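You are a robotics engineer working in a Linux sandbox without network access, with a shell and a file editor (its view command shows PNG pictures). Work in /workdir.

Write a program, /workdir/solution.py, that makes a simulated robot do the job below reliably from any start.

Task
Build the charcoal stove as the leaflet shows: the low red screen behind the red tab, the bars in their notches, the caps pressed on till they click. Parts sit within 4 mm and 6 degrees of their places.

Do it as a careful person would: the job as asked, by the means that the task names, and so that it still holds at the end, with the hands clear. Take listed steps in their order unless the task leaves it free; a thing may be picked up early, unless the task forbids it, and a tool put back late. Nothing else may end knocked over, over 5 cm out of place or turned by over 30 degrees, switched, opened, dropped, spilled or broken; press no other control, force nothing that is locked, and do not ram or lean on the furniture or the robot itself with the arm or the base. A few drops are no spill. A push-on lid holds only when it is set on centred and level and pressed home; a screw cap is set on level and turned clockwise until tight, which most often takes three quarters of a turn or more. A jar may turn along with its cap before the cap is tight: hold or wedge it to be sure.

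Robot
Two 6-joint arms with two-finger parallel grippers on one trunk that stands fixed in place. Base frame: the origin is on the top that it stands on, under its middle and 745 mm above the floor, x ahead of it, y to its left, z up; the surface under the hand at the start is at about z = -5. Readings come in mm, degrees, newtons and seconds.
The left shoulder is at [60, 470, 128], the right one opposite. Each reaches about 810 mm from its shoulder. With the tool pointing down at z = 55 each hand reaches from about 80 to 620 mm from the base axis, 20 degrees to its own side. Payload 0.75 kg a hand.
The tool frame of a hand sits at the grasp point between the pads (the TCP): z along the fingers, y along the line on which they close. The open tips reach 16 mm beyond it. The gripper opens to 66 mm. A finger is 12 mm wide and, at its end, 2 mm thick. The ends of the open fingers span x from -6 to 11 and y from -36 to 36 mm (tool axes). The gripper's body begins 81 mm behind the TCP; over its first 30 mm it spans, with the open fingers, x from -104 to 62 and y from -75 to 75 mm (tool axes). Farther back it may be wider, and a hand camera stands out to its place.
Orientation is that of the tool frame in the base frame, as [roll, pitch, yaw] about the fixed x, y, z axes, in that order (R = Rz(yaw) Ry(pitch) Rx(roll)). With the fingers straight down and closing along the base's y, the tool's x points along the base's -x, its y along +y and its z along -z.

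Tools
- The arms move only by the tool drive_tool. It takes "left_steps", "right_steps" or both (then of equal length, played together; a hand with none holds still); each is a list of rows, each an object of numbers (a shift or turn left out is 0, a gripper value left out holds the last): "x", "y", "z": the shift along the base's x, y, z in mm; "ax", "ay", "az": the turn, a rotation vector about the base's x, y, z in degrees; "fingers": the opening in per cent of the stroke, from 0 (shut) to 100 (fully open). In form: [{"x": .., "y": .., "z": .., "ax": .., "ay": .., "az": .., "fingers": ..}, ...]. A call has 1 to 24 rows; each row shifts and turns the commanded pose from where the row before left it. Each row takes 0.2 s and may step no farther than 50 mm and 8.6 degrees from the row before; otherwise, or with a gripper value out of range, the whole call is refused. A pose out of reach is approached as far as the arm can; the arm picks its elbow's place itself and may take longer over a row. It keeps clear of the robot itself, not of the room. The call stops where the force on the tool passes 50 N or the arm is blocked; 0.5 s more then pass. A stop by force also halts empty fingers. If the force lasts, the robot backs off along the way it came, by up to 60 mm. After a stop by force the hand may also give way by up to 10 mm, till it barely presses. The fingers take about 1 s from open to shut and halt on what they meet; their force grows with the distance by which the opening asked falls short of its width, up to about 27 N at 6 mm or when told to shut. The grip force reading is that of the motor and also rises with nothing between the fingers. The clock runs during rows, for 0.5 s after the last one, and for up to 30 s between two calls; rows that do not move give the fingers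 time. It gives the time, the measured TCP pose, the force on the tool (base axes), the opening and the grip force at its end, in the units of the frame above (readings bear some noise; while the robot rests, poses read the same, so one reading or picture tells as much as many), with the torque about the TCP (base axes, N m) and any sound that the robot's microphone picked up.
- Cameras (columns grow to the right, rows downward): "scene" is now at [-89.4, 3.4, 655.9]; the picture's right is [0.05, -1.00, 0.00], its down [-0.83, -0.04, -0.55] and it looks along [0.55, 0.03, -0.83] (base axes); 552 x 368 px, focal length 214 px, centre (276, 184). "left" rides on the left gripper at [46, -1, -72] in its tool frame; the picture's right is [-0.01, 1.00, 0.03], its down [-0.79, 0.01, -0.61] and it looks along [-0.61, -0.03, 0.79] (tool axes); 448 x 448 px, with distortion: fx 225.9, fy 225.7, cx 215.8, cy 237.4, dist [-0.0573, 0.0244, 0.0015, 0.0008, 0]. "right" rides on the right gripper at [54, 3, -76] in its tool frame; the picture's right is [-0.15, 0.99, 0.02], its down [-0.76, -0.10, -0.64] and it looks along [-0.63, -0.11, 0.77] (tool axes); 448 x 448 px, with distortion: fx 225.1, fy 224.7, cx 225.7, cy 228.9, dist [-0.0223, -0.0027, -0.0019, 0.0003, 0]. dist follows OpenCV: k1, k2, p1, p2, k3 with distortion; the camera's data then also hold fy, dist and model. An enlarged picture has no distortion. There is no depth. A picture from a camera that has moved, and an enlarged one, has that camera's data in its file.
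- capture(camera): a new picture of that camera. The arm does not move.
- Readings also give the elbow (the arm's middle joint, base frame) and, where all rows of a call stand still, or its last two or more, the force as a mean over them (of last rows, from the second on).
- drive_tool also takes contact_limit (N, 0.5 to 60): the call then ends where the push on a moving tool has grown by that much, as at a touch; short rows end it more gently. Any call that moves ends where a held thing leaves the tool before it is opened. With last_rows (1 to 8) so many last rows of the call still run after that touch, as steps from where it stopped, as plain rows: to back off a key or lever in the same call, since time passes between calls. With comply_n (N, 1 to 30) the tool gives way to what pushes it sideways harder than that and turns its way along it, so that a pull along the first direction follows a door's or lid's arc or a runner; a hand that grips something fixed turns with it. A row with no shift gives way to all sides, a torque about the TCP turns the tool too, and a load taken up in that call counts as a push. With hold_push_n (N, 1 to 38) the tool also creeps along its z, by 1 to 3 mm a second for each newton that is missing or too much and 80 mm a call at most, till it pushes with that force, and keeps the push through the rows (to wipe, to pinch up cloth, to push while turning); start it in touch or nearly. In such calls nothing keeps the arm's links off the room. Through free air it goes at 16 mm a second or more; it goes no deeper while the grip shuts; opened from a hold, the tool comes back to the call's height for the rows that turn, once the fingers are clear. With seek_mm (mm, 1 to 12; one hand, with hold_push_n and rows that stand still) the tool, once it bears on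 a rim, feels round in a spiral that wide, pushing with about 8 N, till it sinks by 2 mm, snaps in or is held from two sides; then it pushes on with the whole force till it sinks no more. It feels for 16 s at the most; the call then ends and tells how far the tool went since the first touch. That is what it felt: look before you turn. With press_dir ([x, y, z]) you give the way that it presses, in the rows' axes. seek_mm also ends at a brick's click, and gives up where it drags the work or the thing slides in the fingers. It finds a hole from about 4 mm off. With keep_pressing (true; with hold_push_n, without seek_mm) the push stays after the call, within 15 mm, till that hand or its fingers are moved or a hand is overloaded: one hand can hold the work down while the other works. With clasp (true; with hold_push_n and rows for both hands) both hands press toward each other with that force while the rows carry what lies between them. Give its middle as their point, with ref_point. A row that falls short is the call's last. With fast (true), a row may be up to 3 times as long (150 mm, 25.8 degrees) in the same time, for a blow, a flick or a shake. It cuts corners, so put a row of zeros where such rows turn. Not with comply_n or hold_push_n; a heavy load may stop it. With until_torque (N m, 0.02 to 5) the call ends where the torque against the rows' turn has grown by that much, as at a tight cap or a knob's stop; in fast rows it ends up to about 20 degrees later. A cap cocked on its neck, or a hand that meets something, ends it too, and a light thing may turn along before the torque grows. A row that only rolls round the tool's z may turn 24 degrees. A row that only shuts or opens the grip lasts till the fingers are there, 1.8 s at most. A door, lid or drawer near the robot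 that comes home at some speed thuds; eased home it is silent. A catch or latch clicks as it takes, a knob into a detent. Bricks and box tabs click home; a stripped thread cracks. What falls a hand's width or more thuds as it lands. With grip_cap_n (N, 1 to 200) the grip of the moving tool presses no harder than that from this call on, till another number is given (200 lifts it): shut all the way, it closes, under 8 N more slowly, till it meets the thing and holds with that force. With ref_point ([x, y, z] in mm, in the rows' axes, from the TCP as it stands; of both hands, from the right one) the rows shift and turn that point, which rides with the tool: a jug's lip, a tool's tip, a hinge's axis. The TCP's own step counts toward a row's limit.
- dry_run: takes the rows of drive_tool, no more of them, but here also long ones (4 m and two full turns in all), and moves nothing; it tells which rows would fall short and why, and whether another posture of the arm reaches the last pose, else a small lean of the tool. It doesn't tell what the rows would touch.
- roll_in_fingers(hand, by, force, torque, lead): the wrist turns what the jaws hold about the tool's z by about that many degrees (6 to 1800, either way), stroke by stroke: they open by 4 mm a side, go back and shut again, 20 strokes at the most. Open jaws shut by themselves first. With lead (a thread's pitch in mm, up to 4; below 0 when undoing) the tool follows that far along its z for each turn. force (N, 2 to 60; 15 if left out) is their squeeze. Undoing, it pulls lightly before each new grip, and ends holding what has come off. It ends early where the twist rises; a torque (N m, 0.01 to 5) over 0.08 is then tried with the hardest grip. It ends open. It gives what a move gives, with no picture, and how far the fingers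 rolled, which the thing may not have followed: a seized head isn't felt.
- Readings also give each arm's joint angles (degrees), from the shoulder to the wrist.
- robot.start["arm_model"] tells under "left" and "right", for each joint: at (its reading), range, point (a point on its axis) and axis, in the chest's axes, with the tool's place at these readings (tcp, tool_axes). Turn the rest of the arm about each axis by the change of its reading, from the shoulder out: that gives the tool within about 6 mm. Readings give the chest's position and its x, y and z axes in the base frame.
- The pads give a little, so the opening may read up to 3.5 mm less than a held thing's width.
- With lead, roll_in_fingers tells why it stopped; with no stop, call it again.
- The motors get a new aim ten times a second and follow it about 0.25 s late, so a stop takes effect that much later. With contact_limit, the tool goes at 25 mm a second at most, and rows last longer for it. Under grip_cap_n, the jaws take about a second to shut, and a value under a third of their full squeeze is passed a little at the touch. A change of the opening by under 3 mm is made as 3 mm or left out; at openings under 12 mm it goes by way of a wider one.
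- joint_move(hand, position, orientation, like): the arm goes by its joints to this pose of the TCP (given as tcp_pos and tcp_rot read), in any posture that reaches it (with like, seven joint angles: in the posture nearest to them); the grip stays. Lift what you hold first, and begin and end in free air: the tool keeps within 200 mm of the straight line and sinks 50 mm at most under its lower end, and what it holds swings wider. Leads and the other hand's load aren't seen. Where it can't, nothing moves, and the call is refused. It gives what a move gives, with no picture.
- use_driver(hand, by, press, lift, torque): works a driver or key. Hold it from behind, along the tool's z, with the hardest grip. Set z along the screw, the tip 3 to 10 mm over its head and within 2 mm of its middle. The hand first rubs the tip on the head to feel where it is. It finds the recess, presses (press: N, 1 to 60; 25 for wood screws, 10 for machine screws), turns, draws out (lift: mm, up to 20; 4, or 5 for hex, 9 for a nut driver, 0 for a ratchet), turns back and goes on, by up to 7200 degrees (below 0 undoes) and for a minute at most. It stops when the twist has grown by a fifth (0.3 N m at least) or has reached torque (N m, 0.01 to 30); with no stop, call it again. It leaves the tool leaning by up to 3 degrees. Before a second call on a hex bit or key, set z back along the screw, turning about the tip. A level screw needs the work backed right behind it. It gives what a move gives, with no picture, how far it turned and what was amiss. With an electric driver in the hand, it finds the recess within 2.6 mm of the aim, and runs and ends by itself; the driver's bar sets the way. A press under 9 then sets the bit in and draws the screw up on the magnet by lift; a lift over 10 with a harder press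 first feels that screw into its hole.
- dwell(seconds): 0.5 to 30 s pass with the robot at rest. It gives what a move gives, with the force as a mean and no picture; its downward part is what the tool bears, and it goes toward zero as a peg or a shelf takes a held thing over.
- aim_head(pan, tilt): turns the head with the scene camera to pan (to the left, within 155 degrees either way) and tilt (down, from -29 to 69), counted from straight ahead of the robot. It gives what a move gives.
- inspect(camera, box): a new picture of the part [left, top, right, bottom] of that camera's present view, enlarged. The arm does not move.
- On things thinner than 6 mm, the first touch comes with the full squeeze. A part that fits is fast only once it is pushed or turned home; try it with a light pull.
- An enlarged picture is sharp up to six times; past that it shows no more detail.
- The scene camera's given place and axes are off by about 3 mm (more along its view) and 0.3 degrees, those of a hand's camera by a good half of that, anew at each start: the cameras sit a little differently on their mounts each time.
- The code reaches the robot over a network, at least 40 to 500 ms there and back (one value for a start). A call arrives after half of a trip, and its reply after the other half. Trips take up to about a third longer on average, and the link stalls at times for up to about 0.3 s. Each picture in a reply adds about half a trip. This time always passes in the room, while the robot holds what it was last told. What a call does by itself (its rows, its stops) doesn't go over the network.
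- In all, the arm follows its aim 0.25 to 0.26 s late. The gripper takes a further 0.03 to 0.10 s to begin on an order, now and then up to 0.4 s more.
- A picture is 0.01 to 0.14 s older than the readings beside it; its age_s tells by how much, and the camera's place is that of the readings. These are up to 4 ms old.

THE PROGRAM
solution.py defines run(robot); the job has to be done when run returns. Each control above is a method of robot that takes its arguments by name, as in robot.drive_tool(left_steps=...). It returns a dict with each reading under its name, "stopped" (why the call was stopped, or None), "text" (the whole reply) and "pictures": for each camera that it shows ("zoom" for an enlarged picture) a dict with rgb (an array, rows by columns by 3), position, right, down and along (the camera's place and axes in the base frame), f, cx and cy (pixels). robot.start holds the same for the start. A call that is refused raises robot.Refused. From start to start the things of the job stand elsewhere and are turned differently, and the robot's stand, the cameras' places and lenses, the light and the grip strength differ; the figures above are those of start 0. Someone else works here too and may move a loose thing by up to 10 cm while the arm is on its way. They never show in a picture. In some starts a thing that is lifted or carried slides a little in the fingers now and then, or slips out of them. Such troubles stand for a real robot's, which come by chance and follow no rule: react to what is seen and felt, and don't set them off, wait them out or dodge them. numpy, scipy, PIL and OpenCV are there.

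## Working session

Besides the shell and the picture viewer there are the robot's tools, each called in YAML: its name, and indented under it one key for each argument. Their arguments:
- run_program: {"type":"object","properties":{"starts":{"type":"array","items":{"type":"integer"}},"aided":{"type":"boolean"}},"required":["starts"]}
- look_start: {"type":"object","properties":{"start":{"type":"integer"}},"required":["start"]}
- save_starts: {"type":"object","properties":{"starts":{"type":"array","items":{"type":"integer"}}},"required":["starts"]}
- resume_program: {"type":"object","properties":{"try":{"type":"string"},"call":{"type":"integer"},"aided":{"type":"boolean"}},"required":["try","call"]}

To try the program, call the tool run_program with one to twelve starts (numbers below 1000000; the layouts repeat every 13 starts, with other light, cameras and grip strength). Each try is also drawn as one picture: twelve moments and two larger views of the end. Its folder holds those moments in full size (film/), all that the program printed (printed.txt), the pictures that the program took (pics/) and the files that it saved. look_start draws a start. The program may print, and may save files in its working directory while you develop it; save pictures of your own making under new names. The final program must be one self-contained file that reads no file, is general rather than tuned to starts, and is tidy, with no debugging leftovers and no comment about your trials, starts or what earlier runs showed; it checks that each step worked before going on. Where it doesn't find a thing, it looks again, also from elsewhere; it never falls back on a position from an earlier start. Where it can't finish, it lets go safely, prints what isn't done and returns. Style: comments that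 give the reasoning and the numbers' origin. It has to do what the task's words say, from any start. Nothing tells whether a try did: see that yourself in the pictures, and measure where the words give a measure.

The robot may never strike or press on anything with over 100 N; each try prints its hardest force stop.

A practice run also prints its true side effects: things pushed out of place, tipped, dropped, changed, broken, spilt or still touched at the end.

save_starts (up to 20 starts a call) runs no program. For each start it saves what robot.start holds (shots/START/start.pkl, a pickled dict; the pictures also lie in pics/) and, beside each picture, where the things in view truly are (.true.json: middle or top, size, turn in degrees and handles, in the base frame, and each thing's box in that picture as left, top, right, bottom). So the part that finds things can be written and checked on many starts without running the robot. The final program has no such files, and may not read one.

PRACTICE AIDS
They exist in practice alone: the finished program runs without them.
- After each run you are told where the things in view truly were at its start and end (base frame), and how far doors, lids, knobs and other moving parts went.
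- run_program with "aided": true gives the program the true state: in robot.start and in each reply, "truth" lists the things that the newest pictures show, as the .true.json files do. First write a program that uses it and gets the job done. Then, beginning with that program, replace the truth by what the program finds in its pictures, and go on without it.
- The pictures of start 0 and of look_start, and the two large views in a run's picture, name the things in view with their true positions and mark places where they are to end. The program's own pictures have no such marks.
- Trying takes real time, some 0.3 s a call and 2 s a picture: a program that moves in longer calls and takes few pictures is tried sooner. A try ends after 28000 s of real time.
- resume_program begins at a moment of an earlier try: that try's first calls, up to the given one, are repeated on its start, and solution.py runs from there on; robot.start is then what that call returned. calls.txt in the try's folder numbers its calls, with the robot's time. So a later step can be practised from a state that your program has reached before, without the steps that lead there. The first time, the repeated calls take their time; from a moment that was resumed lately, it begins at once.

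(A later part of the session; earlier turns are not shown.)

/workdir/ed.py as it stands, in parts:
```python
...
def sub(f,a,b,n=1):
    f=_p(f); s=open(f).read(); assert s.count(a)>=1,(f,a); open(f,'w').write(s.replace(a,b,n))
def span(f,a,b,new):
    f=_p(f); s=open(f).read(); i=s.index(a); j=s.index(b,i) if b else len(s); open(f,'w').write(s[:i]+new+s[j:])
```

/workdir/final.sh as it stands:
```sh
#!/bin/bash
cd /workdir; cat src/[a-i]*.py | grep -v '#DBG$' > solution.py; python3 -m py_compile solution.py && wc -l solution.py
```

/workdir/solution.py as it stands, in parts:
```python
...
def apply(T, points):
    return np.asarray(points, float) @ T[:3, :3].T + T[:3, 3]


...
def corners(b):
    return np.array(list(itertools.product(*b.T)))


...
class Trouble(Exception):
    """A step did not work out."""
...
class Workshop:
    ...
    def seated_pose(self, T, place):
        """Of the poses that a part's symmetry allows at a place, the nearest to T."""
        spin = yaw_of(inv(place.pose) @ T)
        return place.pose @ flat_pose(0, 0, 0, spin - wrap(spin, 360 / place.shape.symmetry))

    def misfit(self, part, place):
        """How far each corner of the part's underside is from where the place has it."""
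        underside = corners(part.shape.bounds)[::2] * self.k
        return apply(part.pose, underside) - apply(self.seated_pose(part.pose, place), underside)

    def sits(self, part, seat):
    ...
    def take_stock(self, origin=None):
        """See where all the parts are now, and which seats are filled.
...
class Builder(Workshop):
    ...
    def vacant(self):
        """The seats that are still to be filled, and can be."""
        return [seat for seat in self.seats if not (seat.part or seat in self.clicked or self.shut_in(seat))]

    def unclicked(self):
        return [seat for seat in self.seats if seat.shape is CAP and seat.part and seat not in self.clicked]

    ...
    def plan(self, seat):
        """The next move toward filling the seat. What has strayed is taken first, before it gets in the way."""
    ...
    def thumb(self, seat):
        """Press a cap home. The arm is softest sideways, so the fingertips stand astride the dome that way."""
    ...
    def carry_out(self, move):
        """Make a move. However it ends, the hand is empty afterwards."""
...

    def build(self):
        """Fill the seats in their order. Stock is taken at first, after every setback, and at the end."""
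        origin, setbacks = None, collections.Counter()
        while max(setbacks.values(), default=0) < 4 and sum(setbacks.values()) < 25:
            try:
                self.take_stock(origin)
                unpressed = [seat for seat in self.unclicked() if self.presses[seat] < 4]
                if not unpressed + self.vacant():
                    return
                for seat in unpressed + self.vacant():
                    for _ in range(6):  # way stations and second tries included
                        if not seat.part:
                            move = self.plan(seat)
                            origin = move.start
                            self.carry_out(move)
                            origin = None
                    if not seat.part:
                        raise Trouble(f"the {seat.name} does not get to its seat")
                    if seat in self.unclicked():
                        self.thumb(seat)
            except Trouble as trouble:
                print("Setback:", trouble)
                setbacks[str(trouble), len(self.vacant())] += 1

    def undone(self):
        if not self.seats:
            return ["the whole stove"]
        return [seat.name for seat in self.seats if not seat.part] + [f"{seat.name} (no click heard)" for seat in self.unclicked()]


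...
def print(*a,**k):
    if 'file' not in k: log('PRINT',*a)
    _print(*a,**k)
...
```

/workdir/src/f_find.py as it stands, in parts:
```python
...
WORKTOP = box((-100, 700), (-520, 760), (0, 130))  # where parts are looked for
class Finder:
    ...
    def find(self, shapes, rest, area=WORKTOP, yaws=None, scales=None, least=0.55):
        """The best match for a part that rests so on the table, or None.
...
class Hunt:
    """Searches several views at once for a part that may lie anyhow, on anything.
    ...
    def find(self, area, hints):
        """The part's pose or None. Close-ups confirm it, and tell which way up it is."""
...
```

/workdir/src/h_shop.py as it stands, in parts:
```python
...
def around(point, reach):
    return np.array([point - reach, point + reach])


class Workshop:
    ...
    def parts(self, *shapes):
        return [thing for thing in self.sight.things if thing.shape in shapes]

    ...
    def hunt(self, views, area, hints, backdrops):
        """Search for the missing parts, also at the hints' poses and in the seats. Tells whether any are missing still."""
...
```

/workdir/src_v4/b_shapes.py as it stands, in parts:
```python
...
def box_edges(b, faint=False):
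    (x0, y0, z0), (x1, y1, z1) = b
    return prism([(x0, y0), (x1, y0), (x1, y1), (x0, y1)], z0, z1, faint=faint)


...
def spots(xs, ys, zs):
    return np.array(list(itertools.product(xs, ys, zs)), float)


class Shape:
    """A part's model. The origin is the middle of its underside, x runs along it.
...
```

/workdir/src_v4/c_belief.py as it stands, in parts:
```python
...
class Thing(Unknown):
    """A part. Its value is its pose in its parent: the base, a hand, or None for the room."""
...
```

```bash
cd /workdir && cat src/g_motion.py | tail -215
```

```text
                gap = min(gap, box_distance(boxes, local[near]).min())
        return gap

    def gaps(self, q, opening):
        """Clearance of the fingers with their load, of the rest of the arm, and the height of the former."""
        arm = self.arm
        T, joints = arm.pose_at(q), arm.chain(q)[1]
        tips = both_fingers(FINGER_SKIN, opening)
        if arm.load:
            tips.append(apply(arm.load.value, arm.load.shape.skin * self.k))
        tips, palm = apply(T, np.vstack(tips)), apply(T, PALM_SKIN)
        forearm = np.linspace(joints[2], joints[3], 15)[:, None] + spots([-25, 25], [-25, 25], [-30])
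        body = np.vstack([palm, forearm.reshape(-1, 3)])
        lowest = body[:, 2].min() - self.floor  # the table counts as nearer than it is, for the clutter on it
        return self.gap(tips), min(self.gap(body), max(lowest - 25, lowest / 3.6)), tips[:, 2].min() - self.floor

    def risk(self, T, opening):
        """The cost of working at this pose: 0 in free air, infinite where the hand cannot be."""
        q = self.arm.solve(T, spare=4)
        if q is None:
            return np.inf
        tips, body, height = self.gaps(q, opening)
        return (max(0, 30 - body) / 18) ** 2 if tips > 0.5 and body > 5 and height > 0.5 else np.inf

    def margins(self, q):
        return np.array(self.gaps(q, self.arm.opening)) - [0, 8, CLUTTER]

    def route(self, goal):
        """Readings, a row apart, on a clear way to the goal's."""
        arm, start = self.arm, self.arm.q
        ends = [(q, self.margins(q)) for q in (start, goal)]

        def distance(a, b):  # roughly what the hand covers, in mm
            return norm((a - b) * [7, 7, 6, 3.5, 4, 3])

        def leg(a, b, step):
            return list(np.linspace(a, b, int(distance(a, b) / step) + 2)[1:])

        def clear(q, wanted):  # from the ends, the margins grow to what is wanted over 170 mm, the height faster
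            growth = np.array([wanted / 170, wanted / 170, 0.3])
            needed = np.min([margins - 3 + distance(q, end) * growth for end, margins in ends], axis=0)
            return (self.margins(q) > np.minimum(needed, wanted)).all()

        def raised(q, lift):
            T = shifted(arm.pose_at(q), lift)
            inward = unit((arm.shoulder - T[:3, 3]) * [1, 1, 0]) * lift[2]
            lifts = (arm.solve(shifted(T, pull * inward), 3) for pull in (0, 0.5, -0.5, 1, -1, 2))
            return next((lifted for lifted in lifts if lifted is not None), q)

        def detours():
            yield []
            for a, b in sorted(itertools.product((30, 80, 150, 220), repeat=2), key=sum):
                yield [raised(start, a * Z), raised(goal, b * Z)]
            for _ in range(80):
                a, b = (raised(q, np.r_[random.normal(0, 0.35, 2), 1] * random.uniform(30, 220)) for q in (start, goal))
                yield [a, b]
                drawn_in = random.uniform([20, -40, 75, 0, 75], [80, -10, 105, 0, 105])  # high up near its own shoulder
                yield [a, np.r_[drawn_in, (a[5] + b[5]) / 2], b]

        random = np.random.default_rng(0)
        for wanted in (25, 15, 6):
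            for detour in detours():
                legs = list(zip([start] + detour, detour + [goal]))
                if all(clear(q, wanted) for step in (999, 14) for a, b in legs for q in leg(a, b, step)):
                    # The arm cuts corners by about half a row, so rows are short near the ends and in tight ways.
                    path = [start]
                    for q in (q for a, b in legs for q in leg(a, b, 2)):
                        if distance(q, path[-1]) > min([1.8 * wanted] + [8 + 0.35 * distance(q, end) for end, _ in ends]):
                            path.append(q)
                    log("ROUTE", wanted, len(detour), len(path)) if wanted < 25 or len(detour) > 2 else 0  #DBG
                    return path[1:] + [goal]
        log("NOWAY", ends, arm.load and arm.load.shape.name)  #DBG
        raise Trouble(f"the {arm.side} hand finds no clear way")


class Grasp:
    """A way to hold a part: a point in it, how far the tips bite past that, and the tool's tilt about the closing line.

    A tilt below zero has the camera on the lower side. The fingers open by slack beyond the part's width.
    """

    def __init__(self, width, slack, along, height, bite, tilt, cost):
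        self.width, self.slack, self.bite, self.tilt, self.cost = width, slack, bite, tilt, cost
        self.point = np.array([along, 0, height])

    def tool(self, spin, k):
        """The tool's pose in the part's frame, with the hand turned round the part by spin."""
        return pose(R=turn(Z * spin)) @ pose(self.point * k, DOWN @ turn(Y * self.tilt)) @ pose((self.bite - TIP) * Z)


@functools.cache
def grasps(shape):
    """Each grasp has a shallower variant for where the fingertips lack room."""
    return [Grasp(width, slack, x, z, bite - less, tilt, cost + less)
            for width, slack, x, z, bite, tilt, cost in deep_grasps(shape) for less in (0, 2.5)]


def deep_grasps(shape):
    """Tilting lengthens the arm's reach and rights what has fallen over, but makes pushing less straight."""
    tilts = [0] + [s * t for t in (12, 22, 30, 38, 46) for s in (-1, 1)]
    if shape is POST:  # held low, it does not pivot so easily in the fingers
        return [(20, 18, 0, z, 5, t, (t / 25) ** 2 + (t > 0) + (z - 70) / 40) for z in (70, 95) for t in tilts + [-58, 58, -75, -90]]
    if shape is CAP:  # the fingertips, 12 mm wide, end 2 mm above its underside
        all_round = [*tilts, *range(60, 121, 15), *range(-120, -59, 15), *wrap(np.add(tilts, 180))]
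        bites = {t: np.clip((6.2 - 6 * abs(np.sin(t * DEG))) / abs(np.cos(t * DEG)), 2.5, 9) for t in all_round}
        return [(26, slack, 0, 8, bite, t, min(t / 25, 3, key=abs) ** 2 + (t > 0) + (16 - slack) / 8) for t, bite in bites.items() for slack in (16, 9)]
    if shape is GRATE:
        return [(12, 20, 0, 29, 6, t, (t / 30) ** 2) for t in tilts]
    if shape is BAR:
        return [(12, slack, x, 6 + abs(t) / 20, 5, t, (t / 30) ** 2 + abs(x) ** 0.5 + (14 - slack) / 2)
                for t in tilts for x in (0, -20, 20, -50, 50, -80, 80, -105, 105) for slack in (14, 7)]
    return [(2, 18, x, shape.bounds[1, 2] - depth, 5, t, ((t - 8) / 25) ** 2 + abs(x) / 3 + (22 - depth) / 14)
            for t in tilts for x in (0, -20, 20) for depth in (22, 11)]


class Hold:
    """A grasp at one place: the tool's pose in the part's frame, and the same drawn back clear of it."""

    def __init__(self, grasp, tool, back, cost):
        self.grasp, self.tool, self.back, self.cost = grasp, tool, back, cost


def strain(arm, T):
    """The cost of the posture for a pose.

    A straight elbow or wrist and a twisted forearm make small moves coarse. At
    full stretch the joints' friction alone reads as a force near the robot's
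    limit, so that is a last resort.
    """
    q = arm.solve(T, spare=4)
    if q is None:
        return np.inf
    outreach = arm.outreach(q)
    excess = [(outreach - 490) / 45, (62 - q[2]) / 16, (35 - q[4]) / 15, abs(q[3]) / 80, (abs(q[5]) - 90) / 120]
    return norm(np.maximum(excess, 0)) ** 2 + 20 * (q[2] < 38 or outreach > 590)


def best_hold(room, shape, grasp, T, lift):
    """How the room's arm can best hold a part at pose T and lift it so far, or None."""
    arm, k, best = room.arm, room.k, None
    if box_distance(shape.bulk * k, apply(grasp.tool(0, k), PALM_SKIN)).min() < 6:
        return None
    tools = [grasp.tool(spin, k) for spin in np.arange(0, 360, max(20, 360 / shape.symmetry))]
    options = [(max(strain(arm, shifted(T @ tool, Z * h)) for h in (0, lift)), tool) for tool in tools]
    opening = grasp.width * k + grasp.slack
    for cost, tool in sorted(options, key=lambda option: option[0]):
        grip = T @ tool
        rise = apply(T, shape.skin * k)[:, 2].max() - apply(grip, TIP * Z)[2] + 22
        for way in (-grip[:3, 2], Z) if grip[2, 2] < -0.4 else ():
            back, risk = shifted(grip, way * rise / way[2]), 0
            for P in [between(grip, back, t) for t in (0, 0.33, 0.67, 1)] + [shifted(grip, Z * h) for h in np.arange(lift, 5, -20)]:
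                if cost + risk >= (best.cost if best else np.inf):
                    break
                risk = max(risk, room.risk(P, opening), strain(arm, P) - cost)
            if cost + risk < (best.cost if best else np.inf):
                best = Hold(grasp, tool, inv(T) @ back, cost + risk)
    return best


class Place(Thing):
    """Where a part is or may be put. Entry is how far above it the part first meets what guides it."""

    def __init__(self, name, shape, T, parent, entry, part=None):
        super().__init__(shape, T, parent)
        self.name, self.entry, self.part = name, entry, part


Move = collections.namedtuple("Move", "cost arm start start_hold end end_hold")


class Planner:
    """Chooses part, hand and grasp, and any way stations where the part changes hands or grasps."""

    DETOUR = 3.0  # a stop on the way is worth about as much as a grasp tilted by 45 degrees

    def __init__(self, shape, arms, room_for, mishaps):
        self.shape, self.arms, self.room_for, self.mishaps = shape, arms, functools.cache(room_for), mishaps
        self.grasps = sorted(grasps(shape), key=lambda grasp: grasp.cost)
        self.holds = {}

    def hold(self, arm, grasp, place):
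        if (arm, grasp, place) not in self.holds:
            self.holds[arm, grasp, place] = best_hold(self.room_for(arm, place.part), self.shape, grasp, place.pose, place.entry + 20)
        return self.holds[arm, grasp, place]

    def move(self, start, end, budget):
        """The cheapest single move between two places, None if there is none within the budget."""
        best = None
        for grasp, arm in itertools.product(self.grasps, self.arms):
            cost = grasp.cost + self.mishaps[arm, grasp]
            there = cost < budget and self.hold(arm, grasp, end)
            here = there and cost + there.cost < budget and self.hold(arm, grasp, start)
            if here and cost + there.cost + here.cost < budget:
                budget = cost + there.cost + here.cost
                best = Move(budget, arm, start, here, end, there)
        return best

    def first_move(self, starts, stations, seat):
        """The first move of the cheapest chain from any start to the seat, sought backward from the seat."""
        best, budget, frontier, stations = None, 100.0, {seat: 0.0}, list(stations)
        while frontier:
            place = min(frontier, key=frontier.get)
            spent = frontier.pop(place)
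            for start in starts:
                move = self.move(start, place, budget - spent)
                if move:
                    best, budget = move, spent + move.cost
            stations = [station for station in stations if station is not place]
            for station in stations:
                move = self.move(station, place, min(budget, frontier.get(station, budget)) - spent - self.DETOUR)
                if move:
                    frontier[station] = spent + self.DETOUR + move.cost
        return best
```

```bash
cd /workdir && cat src/a_geom.py src/b_shapes.py src/c_belief.py
```

```text
import collections
import contextlib
import functools
import itertools
import re

import cv2
import numpy as np
from scipy import ndimage
from scipy.spatial import ConvexHull
from scipy.spatial.transform import Rotation

# ----------------------------------------------------------------------------
# Poses: 4 x 4 matrices, lengths in mm, angles in degrees
# ----------------------------------------------------------------------------
X, Y, Z = np.eye(3)
DEG = np.pi / 180


def unit(v):
    v = np.asarray(v, float)
    return v / np.maximum(np.linalg.norm(v, axis=-1, keepdims=True), 1e-9)


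def norm(v):
    return float(np.linalg.norm(v))


def turn(rotvec):
    return cv2.Rodrigues(np.asarray(rotvec, float) * DEG)[0]


def rotvec(R):
    return Rotation.from_matrix(R[:3, :3]).as_rotvec() / DEG


def pose(p=(0, 0, 0), R=np.eye(3)):
    T = np.eye(4)
    T[:3, :3], T[:3, 3] = R, p
    return T


def flat_pose(x, y, z, yaw=0.0):
    return pose((x, y, z), turn(Z * yaw))


def inv(T):
    return pose(-T[:3, :3].T @ T[:3, 3], T[:3, :3].T)


def apply(T, points):
    return np.asarray(points, float) @ T[:3, :3].T + T[:3, 3]


def shifted(T, d):
    return pose(T[:3, 3] + d, T[:3, :3])


def nudged(T, d):
    """T moved by d = (shift, turn), both in T's own axes."""
    return T @ pose(d[:3], turn(d[3:6]))


def offset(A, B):
    """The d for which nudged(A, d) is B."""
    D = inv(A) @ B
    return np.r_[D[:3, 3], rotvec(D)]


def between(A, B, t):
    """The pose at share t of the straight way from A to B."""
    return nudged(A, offset(A, B) * t)


def yaw_of(T):
    return np.arctan2(T[1, 0], T[0, 0]) / DEG


def angle(a, b):
    return float(np.arccos(np.clip(unit(a) @ unit(b), -1, 1)) / DEG)


def wrap(a, period=360.0):
    return (a + period / 2) % period - period / 2


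def twists(T):
    """Rows: what each component of d in nudged(T, d) does, as (v, w) with dp = v + w x p."""
    axes = T[:3, :3].T
    return np.block([[axes, 0 * axes], [np.cross(T[:3, 3], axes) * DEG, axes * DEG]])


def box(xs, ys, zs):
    return np.sort(np.array([xs, ys, zs], float).T, axis=0)


def corners(b):
    return np.array(list(itertools.product(*b.T)))


def skin(solid, spacing):
    """Points over the surface of a solid with eight corners."""
    c = solid.reshape(2, 2, 2, 3)
    counts = [int(np.linalg.norm(np.diff(c, axis=i), axis=-1).max() / spacing) + 2 for i in range(3)]
    grid = np.array(list(itertools.product(*[np.linspace(0, 1, n) for n in counts])))
    grid = grid[((grid == 0) | (grid == 1)).any(1)]
    w = np.stack([1 - grid, grid], -1)
    return np.einsum("ni,nj,nk,ijkd->nd", w[:, 0], w[:, 1], w[:, 2], c)


def box_distance(boxes, points):
    """Distance of each point from the nearest box, below zero inside one."""
    d = np.maximum(boxes[:, 0] - points[:, None], points[:, None] - boxes[:, 1])
    return (np.linalg.norm(np.maximum(d, 0), axis=2) + np.minimum(d.max(2), 0)).min(1)


def blocked(boxes, points, eye, grow):
    """Which points are hidden from the eye by the boxes, these grown by so much."""
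    ray = eye - points
    ray = np.where(abs(ray) < 1e-6, 1e-6, ray)[:, None]
    a = (boxes[:, 0] - grow - points[:, None]) / ray
    b = (boxes[:, 1] + grow - points[:, None]) / ray
    enter, leave = np.minimum(a, b).max(2), np.maximum(a, b).min(2)
    return ((leave > enter) & (leave > 0) & (enter < 1)).any(1)


def behind(faces, points, eye, grow):
    """Which points are hidden from the eye by the convex solid with these face planes, grown by so much."""
    a, b = (p @ faces[:, :3].T + faces[:, 3] - grow for p in (points, eye))
    t = a / np.where(a == b, 1, a - b)
    return (np.where(a > 0, t, 0).max(1) < np.where(b > 0, t, 1).min(1)) & ~((a > 0) & (b > 0)).any(1)


# ----------------------------------------------------------------------------
# The kit. Its measures were taken from enlarged pictures; the kit's size
# varies, so all of them are multiplied by one scale that is found at run time.
# ----------------------------------------------------------------------------
PITCH = 100.0  # from the base's middle to a socket, along either side
PLATE_TOP = 18.0  # the base's plate above the table
SOCKET_TOP, TRAY_TOP, TRAY_MIDDLE = 22.0, 12.0, 41.75
POST_TOP, PIN_TOP = 120.0, 128.0
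SCREEN_HALF, TALL, LOW = 95.2, 95.0, 50.0
NOTCHES, NOTCH_DEPTH = (50.0, 0.0, -50.0), 10.0
BOARD_TOP, RAIL_TOP, RACK_FLOOR = 10.0, 18.0, 12.0  # where the loose parts rest
HOLDERS = (93.0, 31.0, -31.0, -93.0)  # the posts' places across their board
EDGE_STEP = 1.5  # spacing of the points that stand for an edge


def edge(a, b, n1, n2, faint):
    """Points along an edge.

    A row holds the point, the edge's direction, the normals of its two faces,
    and a flag for faint edges, which show only where they bound the silhouette.
    """
    n = max(1, round(norm(b - a) / EDGE_STEP))
    along = (np.arange(n)[:, None] + 0.5) / n
    return np.c_[a + along * (b - a), np.tile(np.r_[unit(b - a), n1, n2, faint], (n, 1))]


def prism(outline, low, high, axes=(0, 1, 2), faint=False):
    """Edge points of an anticlockwise outline drawn out from low to high."""
    u, v, w = np.eye(3)[list(axes)]
    ring, rows = [a * u + b * v for a, b in outline], []
    sides = list(zip(ring, ring[1:] + ring[:1]))
    normals = [unit((b - a) @ v * u - (b - a) @ u * v) for a, b in sides]
    for i, (a, b) in enumerate(sides):
        rows += [edge(a + low * w, b + low * w, normals[i], -w, faint), edge(a + high * w, b + high * w, normals[i], w, faint),
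                 edge(a + low * w, a + high * w, normals[i], normals[i - 1], faint)]
    return np.vstack(rows)


def lathe(profile, sharp=0):
    """Edge points of a profile of (radius, height) turned round z, from below. Its first bends are sharp, the rest smooth."""
    points = np.array([(radius, 0, height) for radius, height in profile], float)
    normals, rows = unit(np.cross(Y, np.diff(points, axis=0))), []
    for step in range(32):
        before, here, after, beyond = (turn(Z * 360 / 32 * (step + s)) for s in (-0.5, 0, 0.5, 1))
        rows += [edge(here @ a, here @ b, before @ n, after @ n, True) for a, b, n in zip(points, points[1:], normals)]
        rows += [edge(here @ p, beyond @ p, after @ normals[i], after @ normals[i + 1], i >= sharp) for i, p in enumerate(points[1:-1])]
    return np.vstack(rows)


def box_edges(b, faint=False):
    (x0, y0, z0), (x1, y1, z1) = b
    return prism([(x0, y0), (x1, y0), (x1, y1), (x0, y1)], z0, z1, faint=faint)


def frame(x, y, inner_x, inner_y, wall, height):
    """Four walls round an opening with these half widths."""
    ox, oy = inner_x + wall, inner_y + wall
    return ([box((x + s * inner_x, x + s * ox), (y - oy, y + oy), (0, height)) for s in (-1, 1)]
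            + [box((x - ox, x + ox), (y + s * inner_y, y + s * oy), (0, height)) for s in (-1, 1)])


def spots(xs, ys, zs):
    return np.array(list(itertools.product(xs, ys, zs)), float)


class Shape:
    """A part's model. The origin is the middle of its underside, x runs along it.

    Its paint tells, by colour, some spots that show that colour from above.
    Its heft is its weight as a share of a hand's, as the arms' sag shows it.
    """

    def __init__(self, name, boxes, paint, edges=None, bulk=None, symmetry=2, heft=0.25, topples=()):
        self.name, self.boxes, self.paint, self.symmetry, self.heft = name, np.array(boxes), paint, symmetry, heft
        self.rests = [turn(rotation) for rotation in (0 * X, *topples)]  # the ways in which it can lie
        e = np.vstack(edges or [box_edges(b) for b in boxes])
        for a, b in ((1, -1), (-1, 1)):  # where two boxes lie flush there is no edge
            e = e[box_distance(self.boxes, e[:, :3] + 0.05 * (a * e[:, 6:9] + b * e[:, 9:12])) > 0]
        # Shuffled, so that any leading share of the points covers the whole shape.
        e = np.random.default_rng(0).permutation(e)
        self.points, self.tangents = e[:, :3], e[:, 3:6]
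        self.normals, self.outline_only = (e[:, 6:9], e[:, 9:12]), e[:, 12] > 0
        self.bounds = np.array([self.points.min(0), self.points.max(0)])
        self.bulk = np.array(bulk or [self.bounds])  # what a hand must keep clear of
        self.skin = np.vstack([skin(corners(b), 12) for b in self.bulk])

    def surface(self):
        return np.random.default_rng(0).permutation(np.vstack([skin(corners(b), 2.5) for b in self.boxes]))

    def exposed(self):
        """The edge points that often show, and that the shape itself seldom hides."""
        votes = np.zeros(len(self.points))
        for eye in 600 * unit(np.random.default_rng(0).normal(size=(40, 3))):
            i = self.facing(eye)
            votes[i] += np.where(blocked(self.boxes, self.points[i], eye, -0.05), -3, 1)
        return np.flatnonzero(votes > 7)

    def facing(self, eye, among=None):
        """Which edge points face an eye at this place."""
        front1, front2 = ((n[:among] * (eye - self.points[:among])).sum(1) > 0 for n in self.normals)
        return np.flatnonzero(np.where(self.outline_only[:among], front1 ^ front2, front1 | front2))


def base_shape():
    """The base's origin is on top of its plate; the red tab is on its -x side."""
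    plate = box((-122, 122), (-122, 122), (-3, 0))
    boxes = [box((-134, -122), (-30, 30), (-3, 2))]
    bulk = [box((-134, 122), (-122, 122), (-PLATE_TOP, 0)), box((-82, 82), (-84, 84), (0, TRAY_TOP))]
    for y in (-1, 1):
        boxes += frame(0, y * TRAY_MIDDLE, 78.75, 38.75, 3, TRAY_TOP)
        for x in (-1, 1):
            walls = frame(x * PITCH, y * PITCH, 10.35, 10.35, 2.95, SOCKET_TOP)
            boxes += walls
            bulk.append(np.array([walls[0][0], walls[1][1]]))
    paint = {"red": spots([-128], [0, -20, 20], [2]), "plain": spots([-100, 0, 100], [-60, 60], [0])}
    return Shape("base", boxes + [plate], paint, [box_edges(b) for b in boxes] + [box_edges(plate, True)], bulk, 1)


def board_shape():
    """The board on which posts, caps and bars wait; its origin is under the middle of the row of posts."""
    boxes = [box((-265, 31), (-130, 130), (0, BOARD_TOP))]
    boxes += [box((-253, -125), (y - 6, y + 6), (BOARD_TOP, RAIL_TOP)) for y in (-70, 70)]
    holders = [b + BOARD_TOP * Z for y in HOLDERS for b in frame(0, y, 11.3, 11.3, 4.7, 14)]
    bulk = boxes + [box((-16, 16), (y - 16, y + 16), (0, BOARD_TOP + 14)) for y in HOLDERS]
    paint = {"brown": spots([-40, -100, -250], [0, -115, -60, 60, 115], [BOARD_TOP])}
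    return Shape("board", boxes + holders, paint, bulk=bulk, symmetry=1)


def grate_shape():
    handle = box((-27, 27), (-6, 6), (18, 38))
    rails = [box((-77.5, 77.5), (s * 31.5, s * 37.5), (12, 18)) for s in (-1, 1)]
    rungs = [box((x - 3, x + 3), (-31.5, 31.5), (12, 18)) for x in np.linspace(-74.5, 74.5, 10)]
    paint = {"dark": spots([0, -72, -41, 41, 72], [0, -32, 32], [18])}
    return Shape("grate", [handle] + rails + rungs, paint, bulk=[handle, box((-77.5, 77.5), (-37.5, 37.5), (0, 18))], heft=0.45)


def post_shape():
    ribs = [box((x * 1.85, x * 10), (y * 1.85, y * 10), (0, POST_TOP)) for x in (-1, 1) for y in (-1, 1)]
    core = [box((-4, 4), (-4, 4), (0, POST_TOP)), box((-2.8, 2.8), (-2.8, 2.8), (POST_TOP, PIN_TOP))]
    pin = lathe([(4, POST_TOP), (4, PIN_TOP - 1.5)])  # of the polished pin only the sides show
    bulk = [box((-10, 10), (-10, 10), (0, POST_TOP)), box((-4, 4), (-4, 4), (0, PIN_TOP))]
    return Shape("post", ribs + core, {"any": spots([0], [0], [60, 10, 110])}, [box_edges(b) for b in ribs] + [pin], bulk, 4, topples=[90 * Y])


def screen_shape(name, colour, height, notches=()):
    h, floor = SCREEN_HALF, height - NOTCH_DEPTH
    outline = [(-h, height), (-h, 4), (4 - h, 0), (h - 4, 0), (h, 4), (h, height)]
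    for x in notches:
        outline += [(x + 9.3, height), (x + 6.8, height - 2.5), (x + 6.8, floor),
                    (x - 6.8, floor), (x - 6.8, height - 2.5), (x - 9.3, height)]
    ends = [h] + [x + d for x in notches for d in (9.3, -9.3)] + [-h]
    boxes = [box((4 - h, h - 4), (-1, 1), (0, floor)), box((-h, h), (-1, 1), (4, floor))]
    boxes += [box(ends[i:i + 2], (-1, 1), (4, height)) for i in range(0, len(ends), 2)]
    paint = {colour: spots([25, -87, -70, -25, 70, 87], [0], [height - 7, height - 16])}
    return Shape(name, boxes, paint, [prism(outline, -1, 1, axes=(0, 2, 1))], heft=height / 330, topples=[90 * X])


def cap_shape():
    boxes = [box((-a, a), (-b, b), (0.1, 13)) for a, b in ((12, 4.9), (9.1, 9.1), (4.9, 12))]
    bulk = [box((-a, a), (-b, b), (0, 15)) for a, b in ((13, 6), (10.5, 10.5), (6, 13))]
    paint = {"gold": spots([0, -6, 6], [0, -6, 6], [14])}
    edges = lathe([(4, 0), (4.3, 0), (13, 0), (13, 13), (9.7, 14.5), (6.5, 15.4), (3, 15.9)], sharp=3)  # hole, rims, dome
    # At the table a hand can pitch through 76 degrees only. Let go at 104 degrees a cap tips onto its side, at 38 upright.
    topples = [lean * Y for lean in (38, 90, 104, 180)]
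    return Shape("cap", boxes + [box((-5, 5), (-5, 5), (13, 15))], paint, [edges], bulk, 360, heft=0, topples=topples)


BASE, BOARD, GRATE, POST, CAP = base_shape(), board_shape(), grate_shape(), post_shape(), cap_shape()
TALL_SCREEN = screen_shape("tall screen", "green", TALL)
NOTCHED_SCREEN = screen_shape("notched screen", "blue", TALL, NOTCHES)
LOW_SCREEN = screen_shape("low screen", "red", LOW)
SCREENS = (TALL_SCREEN, NOTCHED_SCREEN, LOW_SCREEN)
BAR = Shape("bar", [box((-115, 115), (-6, 6), (0, 12))], {"light": spots([0, -108, -72, -36, 36, 72, 108], [0], [12])})
# The leaflet is about A3, at a scale of its own; its bulk includes the prop behind it.
LEAFLETS = [Shape("leaflet", [s * box((0, 0.5), (-210, 210), (0, 297))], {"light": s * spots([0], [0, -195, 195], [20, 280])},
                  bulk=[s * box((-8, 90), (-218, 218), (0, 305))], symmetry=1) for s in np.arange(0.85, 1.18, 0.04)]


# ----------------------------------------------------------------------------
# What is not known exactly: one Kalman filter holds the cameras' and joints'
# errors, the kit's scale and the pose of every part
# ----------------------------------------------------------------------------
class Unknown:
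    """A vector or a pose under estimation."""

    def __init__(self, value):
        self.value = np.array(value, float)
        self.size = 6 if self.value.ndim == 2 else len(self.value)

    def move(self, d):
        self.value = nudged(self.value, d) if self.value.ndim == 2 else self.value + d


class Thing(Unknown):
    """A part. Its value is its pose in its parent: the base, a hand, or None for the room."""

    def __init__(self, shape, T, parent=None):
        super().__init__(T)
        self.shape, self.parent = shape, parent

    @property
    def pose(self):
        return self.parent.pose @ self.value if self.parent else self.value

    def levers(self):
        """How the pose follows each unknown that it hangs on."""
        return {**(self.parent.levers() if self.parent else {}), self: twists(self.pose)}


class Belief:
    def __init__(self):
        self.index, self.cov = {}, np.zeros((0, 0))

    def reset(self, item, sd, about=None):
        """Forget what was learnt of the item; it is now known to within sd."""
        if item not in self.index:
            self.index[item] = len(self.cov) + np.arange(item.size)
            self.cov = np.pad(self.cov, (0, item.size))
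        self.fade(item, 0.0)
        self.loosen(item, sd, about)
        return item

    def fade(self, item, share):
        i = self.index[item]
        self.cov[i] *= share
        self.cov[:, i] *= share

    def loosen(self, item, sd, about=None):
        """Add doubt. For a pose, about is the frame on it whose shifts and turns sd means."""
        root = np.diag(np.broadcast_to(sd, item.size).astype(float))
        if about is not None:
            root = root @ twists(about) / [1, 1, 1, DEG, DEG, DEG]
        self.cov[np.ix_(self.index[item], self.index[item])] += root.T @ root

    def unsettle(self, part):
        """Allow for a small shift, which is hardest to notice along the part's length."""
        size = part.shape.bounds[1] - part.shape.bounds[0]
        self.loosen(part, np.r_[2 + size / 35, 2, 2, 2], about=pose(part.shape.bounds.mean(0)))

    def modes(self, items):
        """Columns: changes of the whole state, of unit likelihood, that span the doubt in items."""
        i = np.concatenate([self.index[item] for item in items])
        size, axes = np.linalg.eigh(self.cov[np.ix_(i, i)])
        keep = size > 1e-10
        return self.cov[:, i] @ axes[:, keep] / np.sqrt(size[keep])

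    def move(self, d):
        for item, i in self.index.items():
            item.move(d[i])

    def save(self):
        return self.cov.copy(), dict(self.index), [item.value for item in self.index]

    def restore(self, saved):
        self.cov, self.index = saved[0].copy(), dict(saved[1])
        for item, value in zip(self.index, saved[2]):
            item.value = value
```

```bash
cd /workdir && cat src/f_find.py; cat ed.py
```

```text
# ----------------------------------------------------------------------------
# Finding parts whose places are not known at all
# ----------------------------------------------------------------------------
WORKTOP = box((-100, 700), (-520, 760), (0, 130))  # where parts are looked for


class Finder:
    """Searches one view: colour proposes places, the model's edges decide."""

    def __init__(self, sight, view, table):
        self.sight, self.view, self.table = sight, view, table

    def proposals(self, shape, rest, k, yaws, area):
        """Scores and poses, best first, for the shape resting so on the table."""
        view, rest = self.view, self.table.pose @ rest
        paint = {colour: points * k @ rest[:3, :3].T for colour, points in shape.paint.items()}
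        colour, (anchor, *_) = next(iter(paint.items()))
        stride = 3 if norm(shape.bounds[1]) < 200 or shape is BASE else 5
        seeds = view.on_level(np.argwhere(view.masks[colour][::stride, ::stride])[:, ::-1] * stride, rest[2, 3] + anchor[2])
        seeds = seeds[((seeds > area[0]) & (seeds < area[1]))[:, :2].all(1) & self.untaken(shape, seeds)]
        if yaws is None:  # a step moves the part's ends by about 5 mm
            yaws = np.arange(0, 360 / shape.symmetry, min(10, 300 / abs(shape.bounds[:, :2]).max()))
        found = []
        for yaw in yaws:
            R = turn(Z * yaw)
            places = seeds - R @ anchor
            for colour, points in paint.items():
                places = places[view.at(view.masks[colour], view.pixels(places[:, None] + points @ R.T)).mean(1) > 0.78]
            # Places within one square of 100 mm show nearly the same edges.
            squares = np.unique(places[:, :2] // 100 @ [1, 100], return_inverse=True)[1]
            for group in (places[squares == i] for i in set(squares)):
                T = pose(group.mean(0), R @ rest[:3, :3])
                i = shape.facing(apply(inv(T), view.camera.pose[:3, 3]) / k, 500)
                if shape in SCREENS:  # in the rack they hide each other's lower parts
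                    i = i[shape.points[i, 2] > shape.bounds[1, 2] - 35]
                points = apply(T, shape.points[i[:120]] * k)
                step = view.pixels(points + shape.tangents[i[:120]] @ T[:3, :3].T) - view.pixels(points)
                for n, keep in ((25, 60), (120, 4)):
                    pixels = view.pixels(group[:, None] + points[:n] - T[:3, 3])
                    score = (1 / (1 + (view.edge_distance(pixels, step[:n, ::-1] * [1, -1]) / 3) ** 2)).mean(1)
                    best = np.argsort(-score)[:keep]
                    group, score = group[best], score[best]
                found += [(s, pose(p, T[:3, :3])) for s, p in zip(score, group)]
        return sorted(found, key=lambda f: -f[0])

    def find(self, shapes, rest, area=WORKTOP, yaws=None, scales=None, least=0.55):
        """The best match for a part that rests so on the table, or None.

        With scales, the kit's scale is sought too.
        """
        sight, belief = self.sight, self.sight.belief
        found = [(score, shape, T, k) for shape in shapes for k in scales or [sight.k]
                 for score, T in self.proposals(shape, rest, k, yaws, area)[:600]]
        tried, best, before = [], (0, None, None), belief.save()
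        for _, shape, T, k in sorted(found, key=lambda f: -f[0]):
            if len(tried) < 4 and all(norm(T[:3, 3] - p) > 9 for p in tried) and not self.taken(shape, T):
                tried.append(T[:3, 3])
                sight.scale.value = np.array([k])
                thing = belief.reset(Thing(shape, inv(self.table.pose) @ T, self.table), 0.1)
                belief.loosen(thing, [4, 4, 0, 0, 0, 0 if shape is CAP else 3], about=pose(R=T[:3, :3].T))
                quality = sight.fit([self.view], [thing], least, only=None if scales else [thing])
                if quality > best[0] and not self.taken(shape, thing.pose):
                    best = quality, thing, belief.save()
                belief.restore(before)
        if best[1]:
            belief.restore(best[2])
            sight.things.append(best[1])
            best[1].quality = best[0]  #DBG
        return best[1]

    def untaken(self, shape, points):
        """Which points are clear of the parts of this shape that are known already."""
        return np.all([box_distance(shape.bounds[None] * self.sight.k, apply(inv(other.pose), points)) > 6
                       for other in self.sight.things if other.shape is shape], axis=0)

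    def taken(self, shape, T):
        return not self.untaken(shape, apply(T, np.vstack(list(shape.paint.values())) * self.sight.k)).all()


class Hunt:
    """Searches several views at once for a part that may lie anyhow, on anything.

    Random poses are rated by the edges and colour that nothing known accounts
    for, and the best of each neighbourhood are bred further.
    """

    CELL = 5  # pixels to a cell of the depth map

    def __init__(self, sight, views, table, shape, backdrops):
        self.sight, self.views, self.floor, self.shape = sight, views, table.pose[2, 3], shape
        self.middle = shape.bounds.mean(0) * sight.k
        self.seeds, self.maps = zip(*[self.maps_of(view, backdrops.get(view.camera)) for view in views])

    def maps_of(self, view, backdrop):
        """The unexplained edges' pixels; then the known things' depth, the distances from those edges, and each pixel's worth by colour."""
        sight, colour = self.sight, next(iter(self.shape.paint))
        depth = np.full(view.size[::-1] // self.CELL + 1, np.inf, np.float32)
        # A patch of the right colour that is much larger than the part is something else.
        mask, wide = np.float32(view.masks[colour]), int(1.7 * np.ptp(self.shape.bounds, axis=0).max())
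        worth = (cv2.blur(mask, (3, 3)) - np.maximum(0.5, 1.5 * cv2.blur(mask, (wide, wide)))) * (colour in HUES)
        for thing in sight.things:
            points = apply(thing.pose, thing.shape.surface * sight.k)
            columns, rows = (view.pixels(points).clip(0, view.size - 1) // self.CELL).astype(int).T
            np.minimum.at(depth, (rows, columns), apply(inv(view.camera.pose), points)[:, 2])
            for row, column in set(zip(rows * self.CELL, columns * self.CELL)) if thing.shape is self.shape else ():
                worth[row:row + self.CELL, column:column + self.CELL] = 0
        edges = sight.other_edges(view, sight.things, backdrop)
        edges &= view.free
        return np.argwhere(edges & (cv2.dilate(worth, np.ones((7, 7))) >= 0)), (depth, distances_from(edges), worth)

    def rate(self, centres, R, count, width):
        """Scores of many poses, from so many edge points that may lie off by about this width in pixels."""
        if len(R) > 1000:
            return np.concatenate([self.rate(centres[j:j + 1000], R[j:j + 1000], count, width) for j in range(0, len(R), 1000)])
        shape, i = self.shape, self.shape.exposed[:count]
        local = np.float32(np.vstack([shape.points[i], shape.surface[:count // 3]]) * self.sight.k - self.middle)
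        n, scores = len(i), np.zeros(len(R))
        for view, (depth, distances, worth) in zip(self.views, self.maps):
            to_camera = np.float32(inv(view.camera.pose))
            axes, origins = to_camera[:3, :3] @ np.float32(R), np.float32(apply(to_camera, centres))
            x, y, z = (axes[:, a] @ local.T + origins[:, a:a + 1] for a in range(3))
            x, y = x / np.maximum(z, 1), y / np.maximum(z, 1)
            columns, rows = (np.int32(ray * float(view.f) + float(centre + 0.5)).clip(0, size - 1)
                             for ray, centre, size in zip((x, y), view.centre, view.size.tolist()))
            shown = view.free[rows, columns] & (z < depth[rows // self.CELL, columns // self.CELL] + 12)
            eyes = -np.einsum("nij,ni->nj", axes, origins)
            a, b = (eyes @ normals[i].T > (normals[i] * local[:n]).sum(1) for normals in shape.normals)
            dx, dy, dz = (axes[:, a] @ np.float32(shape.tangents[i].T) for a in range(3))
            dx, dy = dx - x[:, :n] * dz, dy - y[:, :n] * dz
            away = distances[direction_of(np.stack([dy, -dx], -1)), rows[:, :n], columns[:, :n]] / np.float32(4 * width)
            lengths = np.where(shape.outline_only[i], a ^ b, a | b) * shown[:, :n] * np.hypot(dx, dy)
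            scores += (lengths * (1 / (1 + away ** 2) - 0.3)).mean(1) + (shown[:, n:] * worth[rows[:, n:], columns[:, n:]]).mean(1)
        return scores

    def scatter(self, view, seeds, area, count=20000):
        """Random poses, mostly level and low down, that each lay one of the part's edges along an edge in the view."""
        shape, k, random = self.shape, self.sight.k, self.sight.random
        heading = np.where(random.random(count) < 0.7, 90 * random.integers(0, 4, count), random.uniform(0, 360, count)) * DEG
        lean = 90 * np.maximum(random.uniform(-0.5, 1, count), 0) ** 2
        R = (Rotation.from_rotvec(Z * random.uniform(0, 360, (count, 1)), degrees=True).as_matrix()
             @ Rotation.from_rotvec(np.c_[lean * np.cos(heading), lean * np.sin(heading), 0 * lean], degrees=True).as_matrix()
             @ random.choice(shape.rests, count))
        seeds, i = random.choice(seeds, count), random.choice(shape.exposed, count)
        levers, tangents = (np.einsum("nij,nj->ni", R, v) for v in (shape.points[i] * k - self.middle, shape.tangents[i]))
        heights = self.floor + abs(R[:, 2]) @ (shape.bounds[1] * k - self.middle) + 150 * random.random(count) ** 4
        points = view.on_level(seeds[:, :0:-1], (heights + levers[:, 2])[:, None])
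        along = direction_of((view.pixels(points + tangents) - view.pixels(points))[:, ::-1] * [1, -1]) == seeds[:, 0]
        keep = along & ((points - levers > area[0]) & (points - levers < area[1]))[:, :2].all(1)
        return (points - levers)[keep], R[keep]

    def poses(self, area):
        """Likely poses, best first."""
        random, eye = self.sight.random, self.views[0].camera.pose[:3, 3]
        size = (self.shape.bounds[1] - self.shape.bounds[0]) * self.sight.k
        radii = np.hypot(np.roll(size, 1), np.roll(size, 2)) / 2  # about each axis
        batches = []
        for view, seeds, rounds in zip(self.views, self.seeds, (20, 8, 8)):
            spot, reach = view.on_level(seeds[:, :0:-1], self.floor + 50), size.max() / 2 + 100
            seeds = seeds[((spot > area[0] - reach) & (spot < area[1] + reach))[:, :2].all(1)]
            batches += [self.scatter(view, seeds, area) for _ in range(rounds) if len(seeds)]
        if not any(len(R) for _, R in batches):
            return []
        centres, R = map(np.concatenate, zip(*batches))
        scores = self.rate(centres, R, 45, 5)
        for width, keep in zip(np.geomspace(6, 1.5, 14), np.geomspace(400, 8, 14).astype(int)):
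            order = np.argsort(-scores)
            kinds = np.c_[centres // 25, np.round(R[:, :, 2])][order]
            best = order[np.sort(np.unique(kinds @ random.random(6), return_index=True)[1])[:keep]]
            brood = 8000 // len(best)
            noise = random.normal(size=(len(best), brood, 7)) * width * (random.random((len(best), brood, 7)) < 0.4)
            noise *= np.linspace(0, 1.5, brood)[:, None]  # the first of a brood is its parent
            noise, R, centres = noise.reshape(-1, 7), np.repeat(R[best], brood, 0), np.repeat(centres[best], brood, 0)
            centres = centres + np.einsum("nij,nj->ni", R, noise[:, :3] * (0.7 + size / 120)) + 2 * noise[:, 6:] * unit(centres - eye)
            R = R @ Rotation.from_rotvec(noise[:, 3:6] / radii).as_matrix()
            scores = self.rate(centres, R, int(40 + 250 / width), width)
            fittest = scores.reshape(-1, brood).argmax(1) + brood * np.arange(len(best))
            centres, R, scores = centres[fittest], R[fittest], scores[fittest]
        self.scores = np.sort(scores)[::-1]  #DBG
        return [pose(centres[i], R[i]) @ pose(-self.middle) for i in np.argsort(-scores)]

    def possible(self, T):
        """Whether the part can be there, or a little higher, without passing through the table or a known thing."""
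        k = self.sight.k
        points = apply(T, self.shape.surface[:400] * k)
        gaps, raised = (np.min([box_distance(t.shape.boxes * k, apply(inv(t.pose), points + lift * Z)) for t in self.sight.things], axis=0)
                        for lift in (0, 3))
        return ((np.maximum(gaps, raised) < -0.5) | (points[:, 2] < self.floor - 4)).mean() < 0.2 and (gaps < 1).mean() < 0.7

    def verified(self, views, poses, least):
        """The poses that can be fitted to the views, by the length of edge that speaks for them less that against."""
        sight, belief, middle = self.sight, self.sight.belief, pose(self.middle)
        found, before = [], belief.save()
        for T in poses:
            part = belief.reset(Thing(self.shape, T), [1, 1, 1, 2, 2, 2], about=middle)
            belief.unsettle(part)
            if self.possible(T) and sight.fit(views, [part], least, only=[part]) and self.possible(part.pose):
                hits, total = sight.tally(views, [part])
                found.append((2 * hits - total * (1 - 0.04 * part.pose[2, 2]), part.pose))  # in doubt it is upright
                log("  candidate", self.shape.name, apply(part.pose, middle[:3, 3]), part.pose[:3, 2], round(total), hits / total)  #DBG
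            belief.restore(before)
        return [T for _, T in sorted(found, key=lambda f: -f[0])]

    def find(self, area, hints):
        """The part's pose or None. Close-ups confirm it, and tell which way up it is."""
        middle = pose(self.shape.points[self.shape.exposed].mean(0) * self.sight.k)
        for T in self.verified(self.views, hints + self.poses(area), 0.5)[:3]:
            twins = [T @ middle @ pose(R=turn(axis * 180)) @ inv(middle) for axis in (0 * X, X)]
            for found in self.verified(self.sight.close_ups(Thing(self.shape, T)), twins, 0.74 if self.shape is CAP else 0.66):
                return found
        return None


def _p(f): return f if '/' in f or f.endswith('.py') else f'/workdir/src/{f}.py'
def sub(f,a,b,n=1):
    f=_p(f); s=open(f).read(); assert s.count(a)>=1,(f,a); open(f,'w').write(s.replace(a,b,n))
def span(f,a,b,new):
    f=_p(f); s=open(f).read(); i=s.index(a); j=s.index(b,i) if b else len(s); open(f,'w').write(s[:i]+new+s[j:])
```

```bash
cd /workdir && cat > /tmp/e1.py <<'EOF'
from ed import *
sub('h_shop','''        """How far each corner of the part's underside is from where the place has it."""
        underside = corners(part.shape.bounds)[::2] * self.k
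        return apply(part.pose, underside) - apply(self.seated_pose(part.pose, place), underside)
''','''        """How far each corner of the part is from where the place has it; at half height, where sight errs least."""
        waist = corners(part.shape.bounds).reshape(4, 2, 3).mean(1) * self.k
        return apply(part.pose, waist) - apply(self.seated_pose(part.pose, place), waist)
''')
span('i_build','    def build(self):','    def undone','''    def build(self):
        """Fill the seats in their order. Stock is taken at first, after every setback, and at the end."""
        origin, setbacks = None, collections.Counter()
        for _ in range(25):
            try:
                self.take_stock(origin)
                origin, unpressed = None, [seat for seat in self.unclicked() if self.presses[seat] < 4]
                if not unpressed + self.vacant():
                    return
                for seat in unpressed + self.vacant():
                    for _ in range(6):  # way stations and second tries included
                        if not seat.part:
                            move = self.plan(seat)
                            origin = move.start
                            self.carry_out(move)
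                            origin = None
                    if not seat.part:
                        raise Trouble(f"the {seat.name} does not get to its seat")
                    if seat in self.unclicked():
                        self.thumb(seat)
            except Trouble as trouble:
                setbacks[str(trouble), len(self.vacant())] += 1
                if max(setbacks.values()) == 4:  # the same trouble at the same step
                    raise
                print("Setback:", trouble)

''')
sub('a_geom','import collections\n','''"""Builds the charcoal stove: grates, posts, screens, bars and caps, in the leaflet's order.

The parts fit within a millimetre, but the arms read their poses several
millimetres and degrees wrong. So edge models of the parts are matched with the
pictures of all three cameras, which corrects arms, cameras and parts together.
Each part is looked at before it is gripped, in the hand, on its way in and after
it is let go. After any setback the program looks where everything is now and
plans on from there.
"""
import collections
''')
EOF
PYTHONPATH=. python3 /tmp/e1.py && ./final.sh && python3 -m pyflakes solution.py 2>&1 | head; grep -n "log(\|debug_\|vs_truth\|checkpoint\|Spy" solution.py; awk 'length>140' solution.py | wc -l; awk 'length>150' solution.py | wc -l
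```

```text
2036 solution.py
python3.13: No module named pyflakes
715:        self.log = np.log(rgb.astype(np.float32) + 25)  # contrast counts alike in light and shade
4
1
```

```bash
cd /workdir && cat > /tmp/e1.py <<'EOF'
from ed import *
sub('i_build','origin, unpressed = None, [seat','unpressed = [seat')
EOF
PYTHONPATH=. python3 /tmp/e1.py; grep -n "\.log\b" src/*.py exp/*.py | grep -v np.log | head; ./final.sh; awk 'length>140' solution.py; cat > exp/unused.py <<'EOF'
import ast,re,collections
s=open('/workdir/solution.py').read(); t=ast.parse(s)
words=collections.Counter()
for n in ast.walk(t):
    if isinstance(n,ast.Name) and isinstance(n.ctx,ast.Load): words[n.id]+=1
    if isinstance(n,ast.Attribute) and isinstance(n.ctx,ast.Load): words[n.attr]+=1
for n in ast.walk(t):
    name=None
    if isinstance(n,(ast.FunctionDef,ast.ClassDef)): name=n.name
    elif isinstance(n,ast.Name) and isinstance(n.ctx,ast.Store): name=n.id
    elif isinstance(n,ast.Attribute) and isinstance(n.ctx,ast.Store): name=n.attr
    elif isinstance(n,ast.arg): name=n.arg
    elif isinstance(n,ast.alias): name=n.asname or n.name
    if name and not words[name] and not name.startswith('_'): print('unused',name,getattr(n,'lineno',0))
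for f in ast.walk(t):
    if isinstance(f,ast.FunctionDef):
        loads={n.id for n in ast.walk(f) if isinstance(n,ast.Name) and isinstance(n.ctx,ast.Load)}
        for n in ast.walk(f):
            nm=n.id if isinstance(n,ast.Name) and isinstance(n.ctx,ast.Store) else n.arg if isinstance(n,ast.arg) else None
            if nm and nm not in loads and nm not in('_','self'): print('local unused',f.name,nm)
EOF
python3 exp/unused.py
```

```text
src/e_vision.py:64:        for channel in cv2.split(cv2.GaussianBlur(self.log, (0, 0), 0.9)):
src/e_vision.py:84:        tint = cv2.GaussianBlur(self.log, (0, 0), 1.2)
src/e_vision.py:103:        profile = np.mean([cv2.remap(self.log, (line + a * tangents).astype(np.float32), None, cv2.INTER_CUBIC,
exp/hunt_test.py:4:m.log=lambda *a: None
exp/ld.py:7:    m.log=lambda *a: m._print(*a)
exp/mem.py:3:m=load_src('/workdir/solution.py'); m.log=lambda *a: None
exp/mem2.py:3:m=load_src('/workdir/solution.py'); m.log=lambda *a: None
exp/t33.py:9:    a=cv2.GaussianBlur(cv2.warpPerspective(old.log,H,tuple(view.size),borderMode=cv2.BORDER_REPLICATE),(0,0),1); b=cv2.GaussianBlur(view.log,(0,0),1)
2036 solution.py
    return Shape("post", ribs + core, {"any": spots([0], [0], [60, 10, 110])}, [box_edges(b) for b in ribs] + [pin], bulk, 4, topples=[90 * Y])
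        return [(26, slack, 0, 8, bite, t, min(t / 25, 3, key=abs) ** 2 + (t > 0) + (16 - slack) / 8) for t, bite in bites.items() for slack in (16, 9)]
            while len(self.parts(shape)) < count and (T := Hunt(self.sight, views, self.table, shape, backdrops).find(area, poses)) is not None:
        missing = all(self.hunt(views, area, lost, backdrops) for backdrops in (self.backdrops, {}) for area in (around(spot, 180), WORKTOP))
unused run 2025
```

```bash
cd /workdir && cat > /tmp/e1.py <<'EOF'
from ed import *
sub('b_shapes','''    return Shape("post", ribs + core, {"any": spots([0], [0], [60, 10, 110])}, [box_edges(b) for b in ribs] + [pin], bulk, 4, topples=[90 * Y])
''','''    paint = {"any": spots([0], [0], [60, 10, 110])}
    return Shape("post", ribs + core, paint, [box_edges(b) for b in ribs] + [pin], bulk, 4, topples=[90 * Y])
''')
sub('g_motion','''(16 - slack) / 8) for t, bite in bites.items()''','''(16 - slack) / 8)
                for t, bite in bites.items()''')
sub('h_shop','''            while len(self.parts(shape)) < count and (T := Hunt(self.sight, views, self.table, shape, backdrops).find(area, poses)) is not None:
                part = Thing(shape, T)
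''','''            while len(self.parts(shape)) < count:
                T = Hunt(self.sight, views, self.table, shape, backdrops).find(area, poses)
                if T is None:
                    break
                part = Thing(shape, T)
''')
sub('h_shop','''        missing = all(self.hunt(views, area, lost, backdrops) for backdrops in (self.backdrops, {}) for area in (around(spot, 180), WORKTOP))
''','''        missing = all(self.hunt(views, area, lost, backdrops)
                      for backdrops in (self.backdrops, {}) for area in (around(spot, 180), WORKTOP))
''')
EOF
PYTHONPATH=. python3 /tmp/e1.py; ./final.sh; python3 exp/unused.py; cp -r src src_v5
```

```text
2042 solution.py
unused run 2031
```

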